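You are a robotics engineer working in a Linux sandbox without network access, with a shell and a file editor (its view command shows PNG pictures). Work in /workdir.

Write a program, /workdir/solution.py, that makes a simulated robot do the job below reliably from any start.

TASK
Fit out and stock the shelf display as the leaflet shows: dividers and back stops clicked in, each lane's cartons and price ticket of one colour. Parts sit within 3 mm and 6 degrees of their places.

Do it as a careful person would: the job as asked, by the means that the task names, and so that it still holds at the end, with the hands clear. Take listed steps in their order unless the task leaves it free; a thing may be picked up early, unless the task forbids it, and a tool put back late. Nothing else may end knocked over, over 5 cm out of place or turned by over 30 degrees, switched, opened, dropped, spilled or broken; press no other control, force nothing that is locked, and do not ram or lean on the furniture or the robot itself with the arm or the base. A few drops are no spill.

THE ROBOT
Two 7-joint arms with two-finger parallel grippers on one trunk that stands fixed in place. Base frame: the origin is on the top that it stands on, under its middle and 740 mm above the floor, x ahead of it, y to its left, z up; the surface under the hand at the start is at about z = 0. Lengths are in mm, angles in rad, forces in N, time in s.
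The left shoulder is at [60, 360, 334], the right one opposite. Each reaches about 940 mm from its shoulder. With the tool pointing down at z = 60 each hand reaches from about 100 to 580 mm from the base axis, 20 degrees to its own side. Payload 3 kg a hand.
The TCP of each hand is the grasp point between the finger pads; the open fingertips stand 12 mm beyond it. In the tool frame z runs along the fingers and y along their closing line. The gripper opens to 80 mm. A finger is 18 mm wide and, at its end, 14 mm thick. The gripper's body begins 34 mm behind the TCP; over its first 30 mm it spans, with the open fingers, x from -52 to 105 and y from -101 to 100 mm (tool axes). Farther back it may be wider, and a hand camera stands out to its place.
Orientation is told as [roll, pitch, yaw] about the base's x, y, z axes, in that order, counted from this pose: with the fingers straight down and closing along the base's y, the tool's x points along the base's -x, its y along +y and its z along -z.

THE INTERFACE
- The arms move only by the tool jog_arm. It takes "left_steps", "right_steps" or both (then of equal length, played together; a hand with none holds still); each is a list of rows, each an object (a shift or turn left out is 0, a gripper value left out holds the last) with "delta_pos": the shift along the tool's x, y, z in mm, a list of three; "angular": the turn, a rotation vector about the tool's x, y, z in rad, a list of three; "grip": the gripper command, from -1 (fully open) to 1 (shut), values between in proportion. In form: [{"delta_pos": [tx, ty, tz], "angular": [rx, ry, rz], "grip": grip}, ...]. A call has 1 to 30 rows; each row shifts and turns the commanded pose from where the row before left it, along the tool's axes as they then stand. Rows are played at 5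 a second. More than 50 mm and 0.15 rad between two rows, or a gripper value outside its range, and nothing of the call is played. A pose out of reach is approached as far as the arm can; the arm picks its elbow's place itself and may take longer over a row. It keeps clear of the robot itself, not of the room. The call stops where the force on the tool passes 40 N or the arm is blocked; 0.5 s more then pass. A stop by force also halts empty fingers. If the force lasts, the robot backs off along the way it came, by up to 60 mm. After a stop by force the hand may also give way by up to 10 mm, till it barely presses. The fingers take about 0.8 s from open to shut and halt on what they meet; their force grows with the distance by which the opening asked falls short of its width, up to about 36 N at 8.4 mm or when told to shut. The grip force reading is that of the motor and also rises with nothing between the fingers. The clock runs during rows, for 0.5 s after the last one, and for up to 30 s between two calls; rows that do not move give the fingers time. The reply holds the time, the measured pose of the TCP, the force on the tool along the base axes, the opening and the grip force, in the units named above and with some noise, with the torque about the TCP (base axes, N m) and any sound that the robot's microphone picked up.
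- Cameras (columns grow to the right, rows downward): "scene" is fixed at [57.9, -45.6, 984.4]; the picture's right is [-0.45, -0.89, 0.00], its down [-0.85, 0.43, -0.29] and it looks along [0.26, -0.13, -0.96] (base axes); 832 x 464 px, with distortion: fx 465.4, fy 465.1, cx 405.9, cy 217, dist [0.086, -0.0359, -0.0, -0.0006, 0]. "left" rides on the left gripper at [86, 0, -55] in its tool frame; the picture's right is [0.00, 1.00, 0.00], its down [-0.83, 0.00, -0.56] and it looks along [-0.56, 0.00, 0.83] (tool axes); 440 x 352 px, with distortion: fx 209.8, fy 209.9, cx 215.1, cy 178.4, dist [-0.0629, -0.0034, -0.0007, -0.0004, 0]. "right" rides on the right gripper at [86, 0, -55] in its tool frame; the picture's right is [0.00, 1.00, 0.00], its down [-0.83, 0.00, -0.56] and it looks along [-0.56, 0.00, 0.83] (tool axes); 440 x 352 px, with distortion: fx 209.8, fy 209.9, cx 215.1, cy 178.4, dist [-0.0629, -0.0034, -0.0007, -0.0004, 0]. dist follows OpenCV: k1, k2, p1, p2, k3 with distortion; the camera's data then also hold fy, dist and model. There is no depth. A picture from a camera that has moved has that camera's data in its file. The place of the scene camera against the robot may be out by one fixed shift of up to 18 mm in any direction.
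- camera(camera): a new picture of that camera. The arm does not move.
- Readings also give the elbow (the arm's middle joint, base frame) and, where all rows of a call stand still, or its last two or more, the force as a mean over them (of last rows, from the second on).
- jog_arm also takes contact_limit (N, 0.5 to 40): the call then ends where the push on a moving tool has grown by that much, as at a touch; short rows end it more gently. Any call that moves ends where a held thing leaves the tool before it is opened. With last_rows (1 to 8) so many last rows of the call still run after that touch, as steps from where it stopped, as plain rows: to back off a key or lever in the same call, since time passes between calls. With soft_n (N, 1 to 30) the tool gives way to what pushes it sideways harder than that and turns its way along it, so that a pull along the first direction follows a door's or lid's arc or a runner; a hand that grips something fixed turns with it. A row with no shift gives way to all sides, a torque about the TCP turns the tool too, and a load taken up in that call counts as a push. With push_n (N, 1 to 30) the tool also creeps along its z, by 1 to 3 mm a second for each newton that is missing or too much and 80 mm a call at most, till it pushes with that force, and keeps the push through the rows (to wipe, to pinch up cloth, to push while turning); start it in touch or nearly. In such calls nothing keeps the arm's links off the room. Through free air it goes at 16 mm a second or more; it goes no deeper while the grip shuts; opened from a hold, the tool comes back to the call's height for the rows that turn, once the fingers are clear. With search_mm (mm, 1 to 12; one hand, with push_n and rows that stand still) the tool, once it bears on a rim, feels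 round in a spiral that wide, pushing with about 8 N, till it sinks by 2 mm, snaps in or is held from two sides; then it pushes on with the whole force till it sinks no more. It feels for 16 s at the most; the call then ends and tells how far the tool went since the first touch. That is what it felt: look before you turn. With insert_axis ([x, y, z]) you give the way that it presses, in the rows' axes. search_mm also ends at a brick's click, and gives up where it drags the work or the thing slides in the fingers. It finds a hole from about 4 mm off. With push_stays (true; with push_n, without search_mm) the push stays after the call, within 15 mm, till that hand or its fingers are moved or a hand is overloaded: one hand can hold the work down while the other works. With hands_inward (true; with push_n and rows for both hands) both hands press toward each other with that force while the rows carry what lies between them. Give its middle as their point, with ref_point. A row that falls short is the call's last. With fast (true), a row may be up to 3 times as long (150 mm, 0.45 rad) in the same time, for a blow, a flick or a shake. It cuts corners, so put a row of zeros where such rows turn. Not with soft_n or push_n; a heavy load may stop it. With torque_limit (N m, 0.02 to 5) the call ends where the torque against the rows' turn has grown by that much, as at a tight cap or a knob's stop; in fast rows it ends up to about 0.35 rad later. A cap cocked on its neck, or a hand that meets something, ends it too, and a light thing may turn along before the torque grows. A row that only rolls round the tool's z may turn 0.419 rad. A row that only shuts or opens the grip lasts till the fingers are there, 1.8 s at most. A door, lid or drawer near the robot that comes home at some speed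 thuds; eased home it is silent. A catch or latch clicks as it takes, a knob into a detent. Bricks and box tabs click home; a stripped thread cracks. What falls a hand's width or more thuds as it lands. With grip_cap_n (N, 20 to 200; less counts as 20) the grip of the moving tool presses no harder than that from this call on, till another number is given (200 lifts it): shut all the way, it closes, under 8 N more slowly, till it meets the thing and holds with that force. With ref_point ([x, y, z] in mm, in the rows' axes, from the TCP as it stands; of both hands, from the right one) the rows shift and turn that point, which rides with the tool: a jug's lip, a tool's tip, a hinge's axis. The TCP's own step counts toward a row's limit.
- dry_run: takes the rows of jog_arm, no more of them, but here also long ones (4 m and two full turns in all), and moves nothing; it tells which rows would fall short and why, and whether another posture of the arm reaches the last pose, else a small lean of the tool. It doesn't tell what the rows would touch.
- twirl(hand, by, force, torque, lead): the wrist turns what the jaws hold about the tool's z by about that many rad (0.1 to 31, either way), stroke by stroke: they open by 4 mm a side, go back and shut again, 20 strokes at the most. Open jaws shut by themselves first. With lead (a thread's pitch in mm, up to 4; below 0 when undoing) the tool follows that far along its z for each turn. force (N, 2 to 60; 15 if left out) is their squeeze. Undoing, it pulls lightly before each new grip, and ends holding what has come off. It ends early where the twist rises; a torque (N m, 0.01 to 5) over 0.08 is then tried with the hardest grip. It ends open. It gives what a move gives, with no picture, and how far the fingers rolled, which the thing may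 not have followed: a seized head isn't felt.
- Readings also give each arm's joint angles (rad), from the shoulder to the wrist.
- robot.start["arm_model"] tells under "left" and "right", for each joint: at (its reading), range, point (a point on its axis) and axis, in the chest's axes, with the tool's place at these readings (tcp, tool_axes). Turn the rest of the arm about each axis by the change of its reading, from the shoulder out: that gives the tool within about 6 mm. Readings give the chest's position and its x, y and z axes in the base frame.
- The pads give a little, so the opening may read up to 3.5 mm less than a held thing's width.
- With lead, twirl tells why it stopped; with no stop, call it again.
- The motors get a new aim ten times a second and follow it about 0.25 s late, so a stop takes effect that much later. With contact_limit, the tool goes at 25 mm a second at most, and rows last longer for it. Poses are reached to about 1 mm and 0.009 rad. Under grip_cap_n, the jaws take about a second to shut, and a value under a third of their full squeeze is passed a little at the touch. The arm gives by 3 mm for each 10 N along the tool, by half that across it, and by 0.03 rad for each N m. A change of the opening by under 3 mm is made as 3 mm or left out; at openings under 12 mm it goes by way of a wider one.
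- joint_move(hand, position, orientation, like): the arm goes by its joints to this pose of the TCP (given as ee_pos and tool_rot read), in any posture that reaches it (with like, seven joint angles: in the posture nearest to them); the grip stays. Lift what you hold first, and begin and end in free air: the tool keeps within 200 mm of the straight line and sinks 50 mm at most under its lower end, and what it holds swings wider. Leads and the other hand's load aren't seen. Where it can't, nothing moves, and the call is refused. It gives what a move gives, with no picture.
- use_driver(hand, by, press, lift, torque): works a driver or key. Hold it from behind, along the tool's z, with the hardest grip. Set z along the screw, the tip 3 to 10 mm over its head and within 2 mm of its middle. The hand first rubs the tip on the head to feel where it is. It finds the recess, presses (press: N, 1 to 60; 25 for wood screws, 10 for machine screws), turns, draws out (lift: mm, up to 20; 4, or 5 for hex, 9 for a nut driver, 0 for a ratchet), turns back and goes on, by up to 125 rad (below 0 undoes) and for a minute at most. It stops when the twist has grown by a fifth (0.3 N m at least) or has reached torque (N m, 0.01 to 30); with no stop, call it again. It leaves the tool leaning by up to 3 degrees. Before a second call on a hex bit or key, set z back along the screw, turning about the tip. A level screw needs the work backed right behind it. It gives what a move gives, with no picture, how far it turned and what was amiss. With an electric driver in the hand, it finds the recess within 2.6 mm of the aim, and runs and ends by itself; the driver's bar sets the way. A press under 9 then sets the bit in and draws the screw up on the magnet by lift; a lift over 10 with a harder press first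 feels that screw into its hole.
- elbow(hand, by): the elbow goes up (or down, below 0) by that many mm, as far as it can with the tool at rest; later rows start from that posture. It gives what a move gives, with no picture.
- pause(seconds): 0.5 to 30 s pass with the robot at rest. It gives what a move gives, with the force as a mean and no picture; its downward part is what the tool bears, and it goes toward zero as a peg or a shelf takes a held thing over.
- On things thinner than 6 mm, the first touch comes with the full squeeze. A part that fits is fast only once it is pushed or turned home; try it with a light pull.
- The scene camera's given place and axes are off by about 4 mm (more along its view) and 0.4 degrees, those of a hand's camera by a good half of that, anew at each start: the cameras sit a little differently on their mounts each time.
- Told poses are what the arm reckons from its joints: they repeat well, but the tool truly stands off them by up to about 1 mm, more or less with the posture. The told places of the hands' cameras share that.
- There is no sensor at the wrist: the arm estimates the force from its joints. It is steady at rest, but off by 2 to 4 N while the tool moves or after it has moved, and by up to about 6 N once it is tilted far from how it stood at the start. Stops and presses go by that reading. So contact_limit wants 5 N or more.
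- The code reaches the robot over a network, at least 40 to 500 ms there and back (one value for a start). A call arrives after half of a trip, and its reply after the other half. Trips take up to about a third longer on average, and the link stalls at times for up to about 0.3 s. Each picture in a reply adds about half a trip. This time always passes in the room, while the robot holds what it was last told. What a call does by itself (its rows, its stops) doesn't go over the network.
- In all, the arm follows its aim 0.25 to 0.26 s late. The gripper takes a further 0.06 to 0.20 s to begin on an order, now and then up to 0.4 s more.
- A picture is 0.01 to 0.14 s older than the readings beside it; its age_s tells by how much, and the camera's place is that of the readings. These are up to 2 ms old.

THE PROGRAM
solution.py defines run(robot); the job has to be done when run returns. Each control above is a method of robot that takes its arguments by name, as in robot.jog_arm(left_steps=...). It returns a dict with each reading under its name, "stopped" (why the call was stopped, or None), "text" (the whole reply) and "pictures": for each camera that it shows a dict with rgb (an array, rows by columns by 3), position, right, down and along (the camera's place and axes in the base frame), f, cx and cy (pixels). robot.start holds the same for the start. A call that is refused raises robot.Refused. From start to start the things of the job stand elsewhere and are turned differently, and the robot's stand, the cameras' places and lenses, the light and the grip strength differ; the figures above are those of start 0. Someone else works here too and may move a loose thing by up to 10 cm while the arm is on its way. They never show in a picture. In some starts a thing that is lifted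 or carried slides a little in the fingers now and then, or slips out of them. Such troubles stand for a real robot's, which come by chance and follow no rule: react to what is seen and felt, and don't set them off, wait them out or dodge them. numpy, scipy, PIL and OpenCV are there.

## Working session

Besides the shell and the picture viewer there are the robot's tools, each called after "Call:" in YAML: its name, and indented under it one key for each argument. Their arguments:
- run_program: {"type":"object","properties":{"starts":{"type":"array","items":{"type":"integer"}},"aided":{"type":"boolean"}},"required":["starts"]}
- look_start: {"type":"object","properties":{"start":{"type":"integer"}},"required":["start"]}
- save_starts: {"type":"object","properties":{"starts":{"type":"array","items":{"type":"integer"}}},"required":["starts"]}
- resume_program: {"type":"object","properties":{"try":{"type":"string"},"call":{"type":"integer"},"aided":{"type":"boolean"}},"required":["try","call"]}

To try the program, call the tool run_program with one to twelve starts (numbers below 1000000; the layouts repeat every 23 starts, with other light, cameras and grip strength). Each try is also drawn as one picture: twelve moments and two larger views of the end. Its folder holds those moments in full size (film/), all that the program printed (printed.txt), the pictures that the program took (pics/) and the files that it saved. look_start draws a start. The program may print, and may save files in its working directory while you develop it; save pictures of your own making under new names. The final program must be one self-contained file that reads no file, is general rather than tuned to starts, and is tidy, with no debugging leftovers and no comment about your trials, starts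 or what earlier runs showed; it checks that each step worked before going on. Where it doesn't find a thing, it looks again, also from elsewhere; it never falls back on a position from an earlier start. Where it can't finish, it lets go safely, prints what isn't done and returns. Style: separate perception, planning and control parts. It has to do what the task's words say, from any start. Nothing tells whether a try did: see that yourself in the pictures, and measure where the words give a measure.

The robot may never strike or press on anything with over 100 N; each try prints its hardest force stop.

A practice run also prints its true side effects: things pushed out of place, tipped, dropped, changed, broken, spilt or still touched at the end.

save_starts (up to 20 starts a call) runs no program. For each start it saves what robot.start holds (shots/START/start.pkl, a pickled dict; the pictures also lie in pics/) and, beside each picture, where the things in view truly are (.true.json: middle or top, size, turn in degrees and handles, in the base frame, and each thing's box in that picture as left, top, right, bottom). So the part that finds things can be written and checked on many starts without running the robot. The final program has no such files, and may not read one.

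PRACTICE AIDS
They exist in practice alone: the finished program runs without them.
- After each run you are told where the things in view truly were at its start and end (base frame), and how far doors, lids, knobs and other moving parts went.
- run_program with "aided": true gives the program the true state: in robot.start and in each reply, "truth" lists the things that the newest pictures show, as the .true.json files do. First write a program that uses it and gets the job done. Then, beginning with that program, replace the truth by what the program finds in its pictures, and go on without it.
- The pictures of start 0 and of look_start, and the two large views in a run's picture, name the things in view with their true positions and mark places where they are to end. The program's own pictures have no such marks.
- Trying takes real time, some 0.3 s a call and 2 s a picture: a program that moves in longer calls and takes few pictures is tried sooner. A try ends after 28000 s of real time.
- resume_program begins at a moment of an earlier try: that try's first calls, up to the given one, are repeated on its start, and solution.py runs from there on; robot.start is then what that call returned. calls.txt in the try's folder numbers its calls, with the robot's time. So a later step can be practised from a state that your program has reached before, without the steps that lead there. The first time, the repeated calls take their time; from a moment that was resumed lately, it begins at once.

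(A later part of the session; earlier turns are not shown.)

View /tmp/v.png

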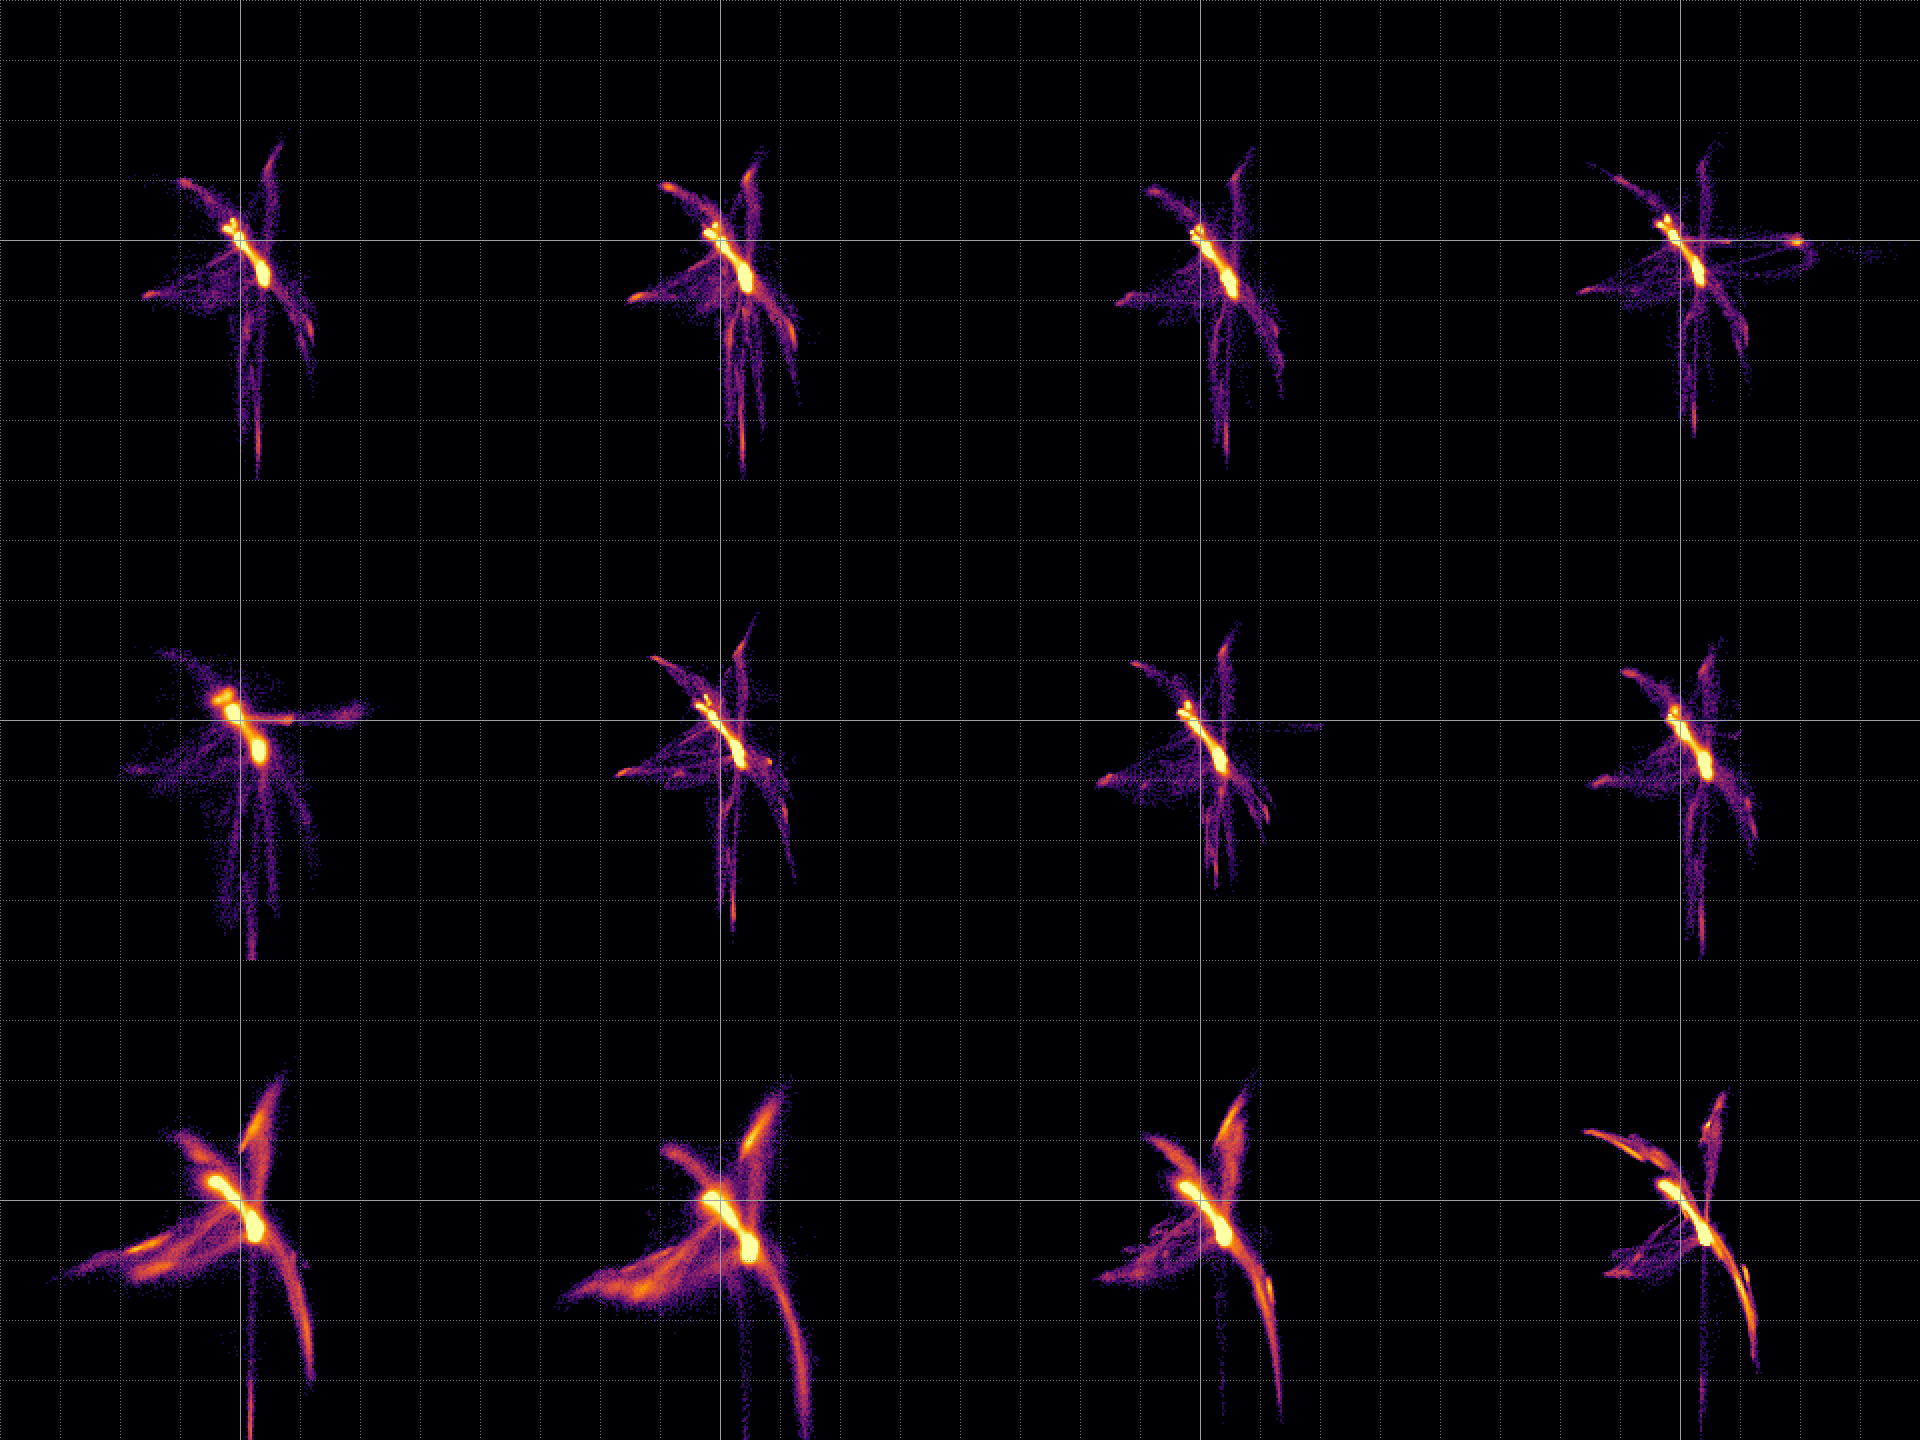

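```bash
cd /workdir && python3 - <<'E'
s=open('src/c_edges.py').read()
a=s.index('class View:'); b=s.index('class Traces:')
new='''def ramp(value, low, high):
    return np.clip((value - low) / (high - low), 0, 1)


# How well a pixel fits each colour: u = log(R/G), v = log(B/G), light is measured against the bench's.
WOOD = np.array([0.19, -0.30])
COLOURS = {
    "wood": lambda u, v, light: ramp(np.hypot(u - WOOD[0], v - WOOD[1]), 0.2, 0.12),
    "blue": lambda u, v, light: ramp(v - u, 0.42, 0.62) * ramp(u, -0.1, -0.2) * ramp(v, 0.08, 0.2),
    "purple": lambda u, v, light: ramp(v, 0.1, 0.3) * ramp(u, -0.08, 0.05),
    "green": lambda u, v, light: ramp(u, -0.06, -0.24) * ramp(v, -0.05, -0.2),
    "yellow": lambda u, v, light: ramp(v, -0.65, -0.95) * ramp(u, -0.2, -0.05) * ramp(u, 0.36, 0.26),
    "orange": lambda u, v, light: ramp(u, 0.31, 0.41) * ramp(v, -0.3, -0.42),
    "slate": lambda u, v, light: ramp(np.hypot(u + 0.08, v - 0.08), 0.3, 0.2) * ramp(light, 1.3, 0.9),
    "white": lambda u, v, light: ramp(np.hypot(u, v), 0.22, 0.12) * ramp(light, 0.6, 0.95),
}


class View:
    """A picture with its camera. A hand's picture also knows that hand's pose and opening."""

    def __init__(self, picture, hand=None, tool=None, opening=FULL_OPENING):
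        self.rgb = np.ascontiguousarray(picture["rgb"])
        self.smooth = cv2.GaussianBlur(self.rgb.astype(np.float32), (0, 0), 0.6)
        left, _, right = np.linalg.svd(np.array([picture["right"], picture["down"], picture["along"]], float).T)
        self.camera = pose(picture["position"], left @ right)
        self.focal = np.array([picture["f"], picture.get("fy", picture["f"])], float)
        self.centre = np.array([picture["cx"], picture["cy"]], float)
        self.lens = np.array(picture.get("dist", np.zeros(5)), float)
        self.hand, self.tool, self.opening = hand, tool, opening
        self.depth = np.full(self.rgb.shape[:2], np.inf, np.float32)
        self._tints, self._shares = None, {}

    @property
    def eye(self):
        return self.camera[:3, 3]

    def pixels(self, points):
        """Where points appear; those behind the camera or far outside its field land outside the picture."""
        local = (np.asarray(points, float) - self.eye) @ self.camera[:3, :3]
        flat = local[..., :2] / np.maximum(local[..., 2:], 1.0)
        x, y = flat[..., 0], flat[..., 1]
        r2 = np.minimum(x * x + y * y, 2.2)
        k1, k2, p1, p2, k3 = self.lens
        tangential = np.stack([2 * p1 * x * y + p2 * (r2 + 2 * x * x), p1 * (r2 + 2 * y * y) + 2 * p2 * x * y], -1)
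        radial = 1 + k1 * r2 + k2 * r2 ** 2 + k3 * r2 ** 3
        return (flat * radial[..., None] + tangential * (r2 < 2.2)[..., None]) * self.focal + self.centre

    def at_height(self, pixels, z):
        """The points at height z that the pixels show."""
        pixels = np.asarray(pixels, float)
        flat = cv2.undistortPointsIter(((pixels - self.centre) / self.focal).reshape(-1, 1, 2), np.eye(3), self.lens,
                                       None, None, (cv2.TERM_CRITERIA_COUNT, 20, 0)).reshape(pixels.shape)
        rays = np.concatenate([flat, np.ones(flat.shape[:-1] + (1,))], -1) @ self.camera[:3, :3].T
        return self.eye + rays * (z - self.eye[2]) / np.minimum(rays[..., 2:], -1e-3)

    def paint(self, image, outline, value=1.0, origin=(0, 0)):
        """Fills the convex hull of some points in an image whose first pixel is the picture's `origin`."""
        corners = np.clip(self.pixels(outline) - origin, -3000, 3000)
        hull = cv2.convexHull(np.round(corners * 8).astype(np.int32))
        cv2.fillConvexPoly(image, hull, float(value), cv2.LINE_8, 3)

    def mark_robot(self, joints):
        """Notes how far the camera sees before the robot is in its way."""
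        shapes = list(TRUNK.grown(8).corners()) if self.hand is None else []
        circle = rot_z(np.arange(12) * np.pi / 6)[:, :, 0]
        for hand in HANDS:
            beyond = SPHERE_LINK < (HAND_LINK - 1 if hand == self.hand else HAND_LINK + 1)
            for middle, radius in zip(sphere_places(hand, joints[hand])[beyond], SPHERES[beyond, 3]):
                across = np.linalg.svd((middle - self.eye)[None])[2][[1, 2, 0]]
                shapes.append(middle + 1.1 * radius * circle @ across)
        if self.hand:
            shapes += list(finger_boxes(self.opening).grown(1.0).at(self.tool).corners())
        self.depth[:] = np.inf
        for distance, shape in sorted(((np.linalg.norm(s.mean(0) - self.eye), s) for s in shapes), key=lambda e: -e[0]):
            if ((shape - self.eye) @ self.camera[:3, 2]).min() > 5:
                self.paint(self.depth, shape, distance)
        if self.hand:
            self.depth[int(self.centre[1] + PALM_SLOPE * self.focal[1]):] = 0

    def shows(self, points, others=None, border=3):
        """Which points lie in the picture, hidden neither by the robot nor by the other boxes."""
        pixels = self.pixels(points)
        seen = ((pixels > border) & (pixels < np.array(self.rgb.shape[1::-1]) - 1 - border)).all(-1)
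        seen &= (points - self.eye) @ self.camera[:3, 2] > 15
        column, row = np.round(pixels[seen]).astype(int).T
        seen[seen] = np.linalg.norm(points[seen] - self.eye, axis=-1) < self.depth[row, column]
        if others is not None:
            seen[seen] = ~others.blocks(self.eye, points[seen])
        return seen

    def share(self, colour):
        """For each pixel how well it fits a colour, once the picture is balanced on the bench's wood."""
        if self._tints is None:
            log = np.log(self.smooth + 6)
            tint, light = log[..., ::2] - log[..., 1:2], self.smooth[..., 1]
            some, wood = tint[::3, ::3], WOOD
            for _ in range(3):
                near = np.linalg.norm(some - wood, axis=-1) < 0.15
                wood = (some[near].sum(0) + 300 * WOOD) / (near.sum() + 300)
            tint = tint + (WOOD - wood).astype(np.float32)
            self._tints = tint[..., 0], tint[..., 1], light / np.median(np.append(light[::3, ::3][near], 90))
        if colour not in self._shares:
            self._shares[colour] = COLOURS[colour](*self._tints).astype(np.float32)
        return self._shares[colour]

    def share_at(self, colour, points):
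        return sampled(self.share(colour), self.pixels(points))


def sampled(image, pixels, how=cv2.INTER_LINEAR):
    grid = np.asarray(pixels, np.float32).reshape(-1, pixels.shape[-2], 2)
    found = cv2.remap(image, grid[..., 0], grid[..., 1], how, borderMode=cv2.BORDER_REPLICATE)
    return np.maximum(found, 0).reshape(pixels.shape[:-1] + image.shape[2:])


'''
s=s[:a]+new+s[b:]
s=s.replace("profile = sum(view.colours(line + k * along[:, None]) for k in (-1.2, 0, 1.2)) / 3","profile = sum(sampled(view.smooth, line + k * along[:, None], cv2.INTER_CUBIC) for k in (-1.2, 0, 1.2)) / 3")
s=s.replace("PROFILE_STEP = 0.5\n","PROFILE_STEP = 0.5\nPALM_SLOPE = 0.71  # in a hand's picture the palm begins this many focal lengths below the centre\n")
open('src/c_edges.py','w').write(s)
s=open('src/b_robot.py').read()
s=s.replace('''

def link_frames(''','''
PALM = Boxes.spanning((-23, 23, -103, 103, -50, -34), (-31, 31, -103, 103, -112, -50), (-53, -30, -19, 19, -81, -43),
                      (74, 108, -14, 14, -81, -48), (28, 80, -8, 8, -100, -68), (-48, 48, -48, 92, -160, -112))


def finger_boxes(opening):
    inner = opening / 2
    return Boxes.spanning(*[(-half, half, side * (inner + near), side * (inner + far), *span) for side in (-1, 1)
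                            for half, near, far, span in ((9, 0, 14, (-3, 12)), (9.5, 6, 18, (-9, -3)),
                                                          (10, 10, 24, (-16, -9)), (11, 4, 28, (-34, -16)))])


def hand_boxes(opening):
    return PALM + finger_boxes(opening)


def link_frames(''',1)
open('src/b_robot.py','w').write(s)
E
cat > src/h_rig.py <<'E'


# =============================================================================
# CONTROL: the robot's calls
# =============================================================================

class Setback(Exception):
    """A step did not work out; the job looks again and goes on from what it sees."""


class Rig:
    """The robot's controls in terms of poses, with its latest readings."""

    def __init__(self, robot):
        self.robot, self.reply = robot, robot.start
        self.aim = {hand: self.tool(hand) for hand in HANDS}
        self.told_mount = {hand: inverse(self.tool(hand)) @ View(robot.start["pictures"][hand]).camera
                           for hand in HANDS}
        self.mount = dict(self.told_mount)

    def joints(self, hand):
        return np.array(self.reply[hand + "_joint angles"], float)

    def tool(self, hand):
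        turn = Rotation.from_euler("xyz", self.reply[hand + "_tool_rot"]).as_matrix() @ TOOL_DOWN
        return pose(self.reply[hand + "_ee_pos"], turn)

    def opening(self, hand):
        return float(self.reply[hand + "_finger_gap"])

    def force(self, hand):
        return np.array(self.reply[hand + "_force"], float)

    def view(self, camera, picture):
        view = View(picture)
        if camera in HANDS:
            view.hand, view.opening = camera, self.opening(camera)
            view.tool = view.camera @ inverse(self.told_mount[camera])
            view.camera = view.tool @ self.mount[camera]
        view.joints = {hand: self.joints(hand) for hand in HANDS}
        view.mark_robot(view.joints)
        return view

    def look(self, camera):
        return self.view(camera, self.robot.camera(camera=camera)["pictures"][camera])

    def hop(self, hand, joints):
        """A short move by the joints."""
        tool = tool_pose(hand, joints)
        angles = Rotation.from_matrix(tool[:3, :3] @ TOOL_DOWN).as_euler("xyz")
        try:
            self.reply = self.robot.joint_move(hand=hand, position=tool[:3, 3].tolist(), orientation=angles.tolist(),
                                               like=joints.tolist())
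        except self.robot.Refused as refusal:
            raise Setback(f"the {hand} arm's move was refused: {refusal}") from refusal
        self.aim[hand] = self.tool(hand) if self.reply["stopped"] else tool
        if self.reply["stopped"]:
            raise Setback(f"the {hand} arm was stopped: {self.reply['stopped']}")

    def jog(self, hand, *tools, step=10.0, rest=0, **limits):
        """Moves the tool along straight lines by `step` mm a row, and tells whether it got there."""
        chain = [self.aim[hand]]
        for tool in tools:
            distance, angle = apart(chain[-1], tool)
            count = max(1, int(np.ceil(max(distance / step, angle / 0.1))))
            chain += [between(chain[-1], tool, (k + 1) / count) for k in range(count)]
        changes = [inverse(a) @ b for a, b in zip(chain, chain[1:])] + [np.eye(4)] * rest
        rows = [{"delta_pos": c[:3, 3].tolist(), "angular": rotvec_of(c[:3, :3]).tolist()} for c in changes]
        for first in range(0, len(rows), 30):
            self.reply = self.robot.jog_arm(**{hand + "_steps": rows[first:first + 30]}, **limits)
            if self.reply["stopped"]:
                self.aim[hand] = self.tool(hand)
                return False
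        self.aim[hand] = chain[-1]
        return True

    def set_fingers(self, hand, opening, **limits):
        command = float(np.clip(1 - 2 * opening / FULL_OPENING, -1, 1))
        self.reply = self.robot.jog_arm(**{hand + "_steps": [{"grip": command}]}, **limits)
E
cat > /tmp/a.py <<'E'
exec(open('/workdir/dev/load.py').read())
class R: pass
ims=[]
COL={'wood':(150,110,60),'blue':(0,80,255),'purple':(180,0,255),'green':(0,220,0),'yellow':(255,255,0),'orange':(255,120,0),'slate':(70,100,110),'white':(255,255,255)}
def cls(v):
    o=sum(v.share(k)[...,None]*np.array(c) for k,c in COL.items()); o=np.clip(o,0,255); o[np.isfinite(v.depth)]*=.45
    return o.astype(np.uint8)
for s in (0,9,13):
    r=R(); r.start=start(s); g=Rig(r); v=g.view('scene',r.start['pictures']['scene']); ims+=[v.rgb[50:402,150:590],cls(v)[50:402,150:590]]
    v=g.view('right',r.start['pictures']['right']); ims+=[v.rgb,cls(v)]
for run,s,idx in ((9,6,(0,4,12,14)),(8,16,(1,5))):
    r=R(); r.start=start(s); g=Rig(r); S=shots(run)
    for i in idx:
        g.reply=S[i]['read']; v=g.view(S[i]['cam'],S[i]); ims+=[v.rgb,cls(v)]
save(ims,4)
E
python3 /tmp/a.py
```

```text
(no output)
```

View /tmp/v.png

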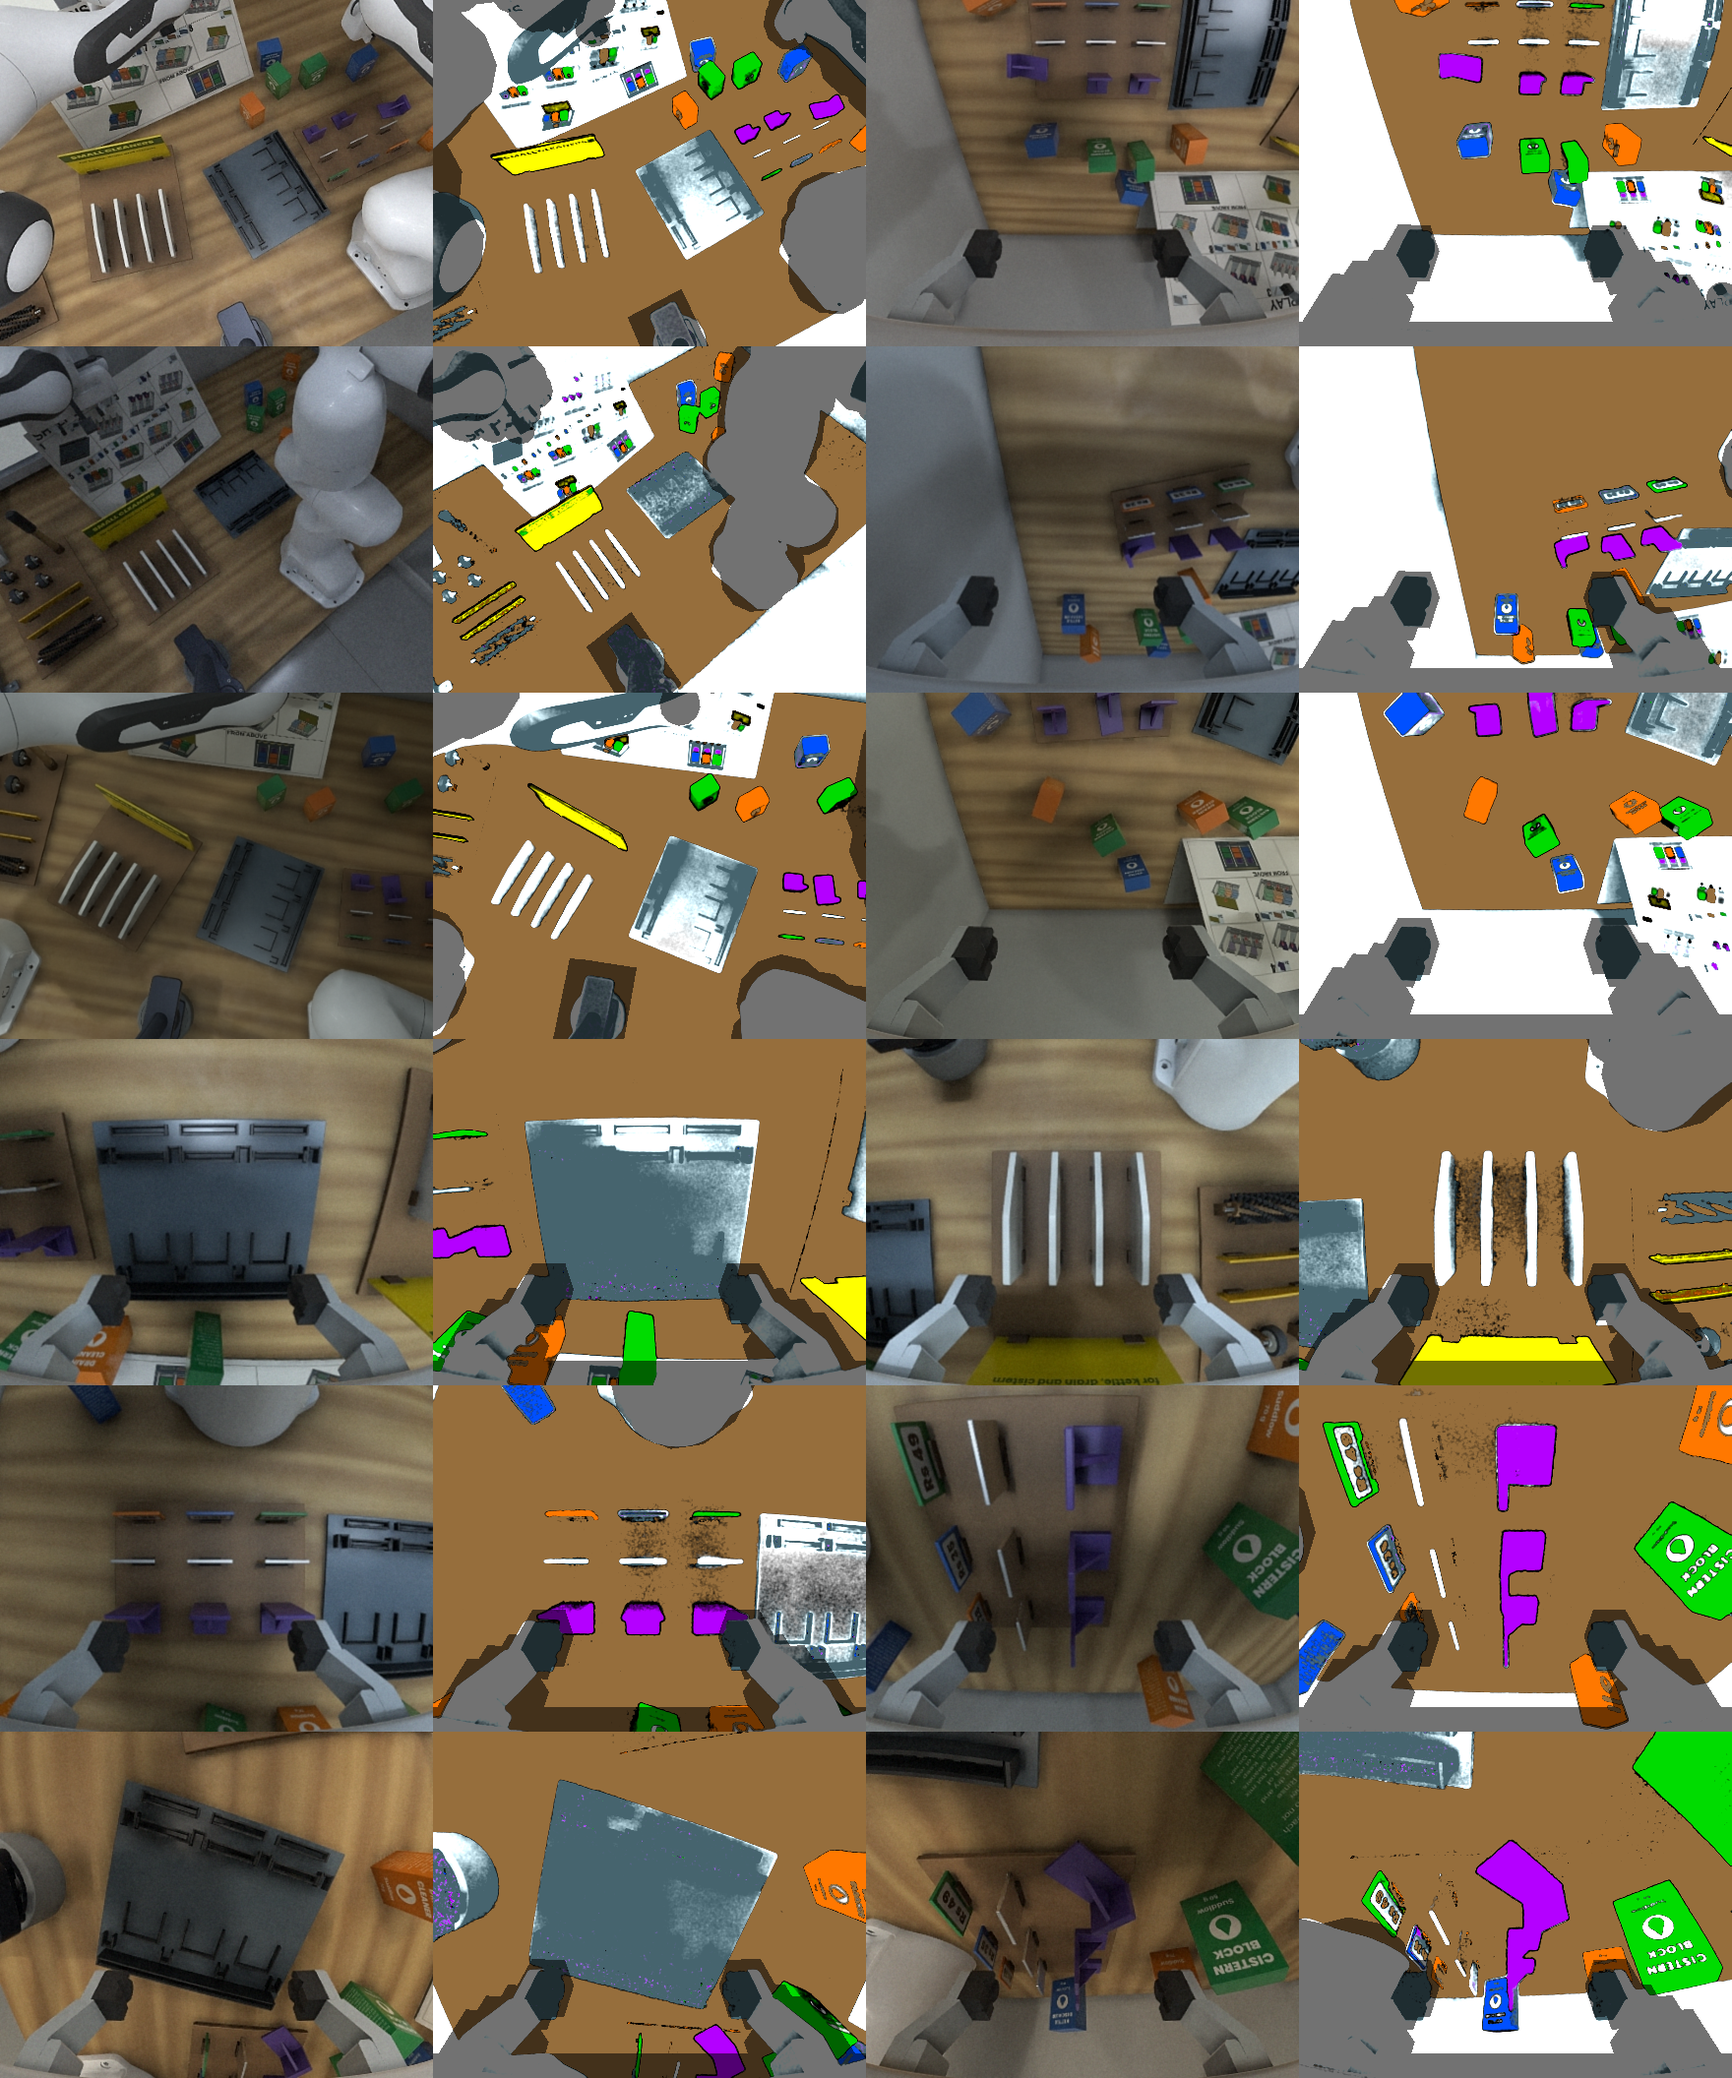

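```bash
cd /workdir && cat > /tmp/a.py <<'E'
exec(open('/workdir/dev/load.py').read())
class R: pass
ims=[]
for s in (0,13,5,22):
    r=R(); r.start=start(s); g=Rig(r); v=g.view('scene',r.start['pictures']['scene']); im=v.rgb.copy()
    circle = rot_z(np.arange(24) * np.pi / 12)[:, :, 0]
    for h in HANDS:
        for m,rad,l in zip(sphere_places(h,g.joints(h)),SPHERES[:,3],SPHERE_LINK):
            ac=np.linalg.svd((m - v.eye)[None])[2][[1, 2, 0]]
            cv2.polylines(im,[v.pixels(m+rad*circle@ac).astype(np.int32)],True,[(255,0,0),(0,255,0),(0,0,255)][l%3],1)
    ims.append(im)
save(ims,2)
E
python3 /tmp/a.py
```

```text
(no output)
```

View /tmp/v.png

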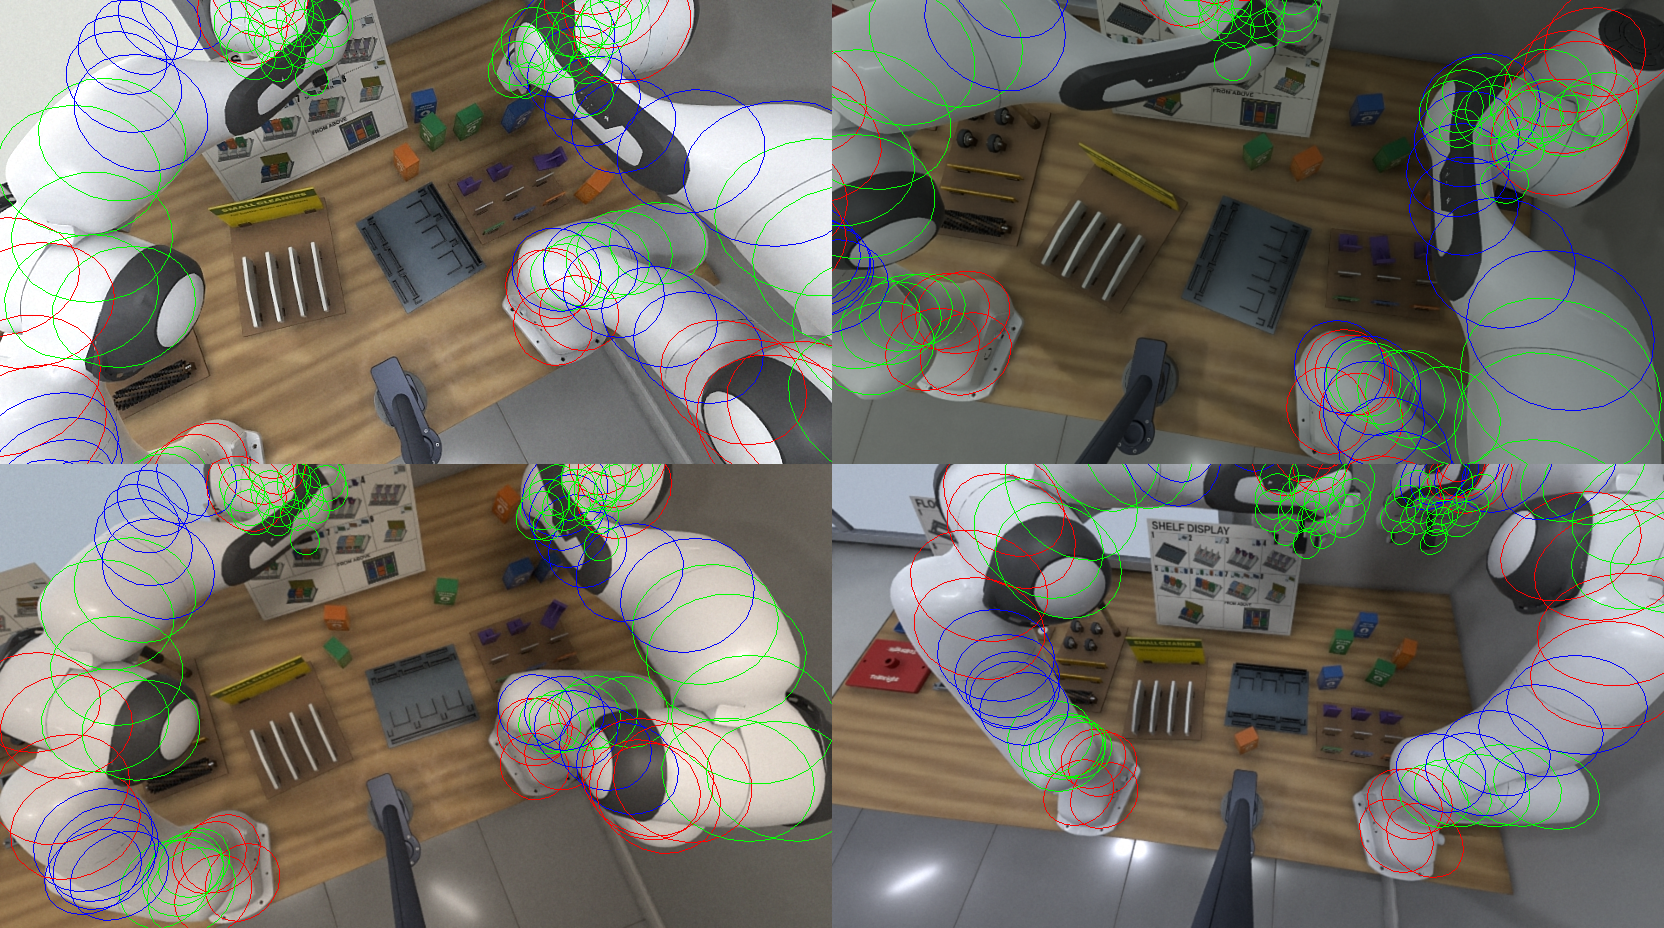

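```bash
cd /workdir && python3 - <<'E'
s=open('src/b_robot.py').read()
s=s.replace('''    local = [np.array(spheres, float)[:, :3] for spheres in LINK_SPHERES]
''','''    local = [SPHERES[SPHERE_LINK == link, :3] * MIRROR[hand] for link in range(len(frames))]
''')
s=s.replace('''JOINT_LOW =''','''MIRROR = {"left": np.array([1.0, -1, 1]), "right": np.ones(3)}
JOINT_LOW =''',1)
s=s.replace("(-48, 48, -48, 92, -160, -112))","(-48, 48, -92, 92, -160, -112))")
s=s.replace("# Spheres (x, y, z, radius) that wrap each link, in the frames of link_frames().","# Spheres (x, y, z, radius) that wrap the right arm's links, in the frames of link_frames().")
open('src/b_robot.py','w').write(s)
E
sed -i 's/for s in (0,13,5,22)/for s in (0,13,7,22,21,11)/' /tmp/a.py; python3 /tmp/a.py
```

```text
(no output)
```

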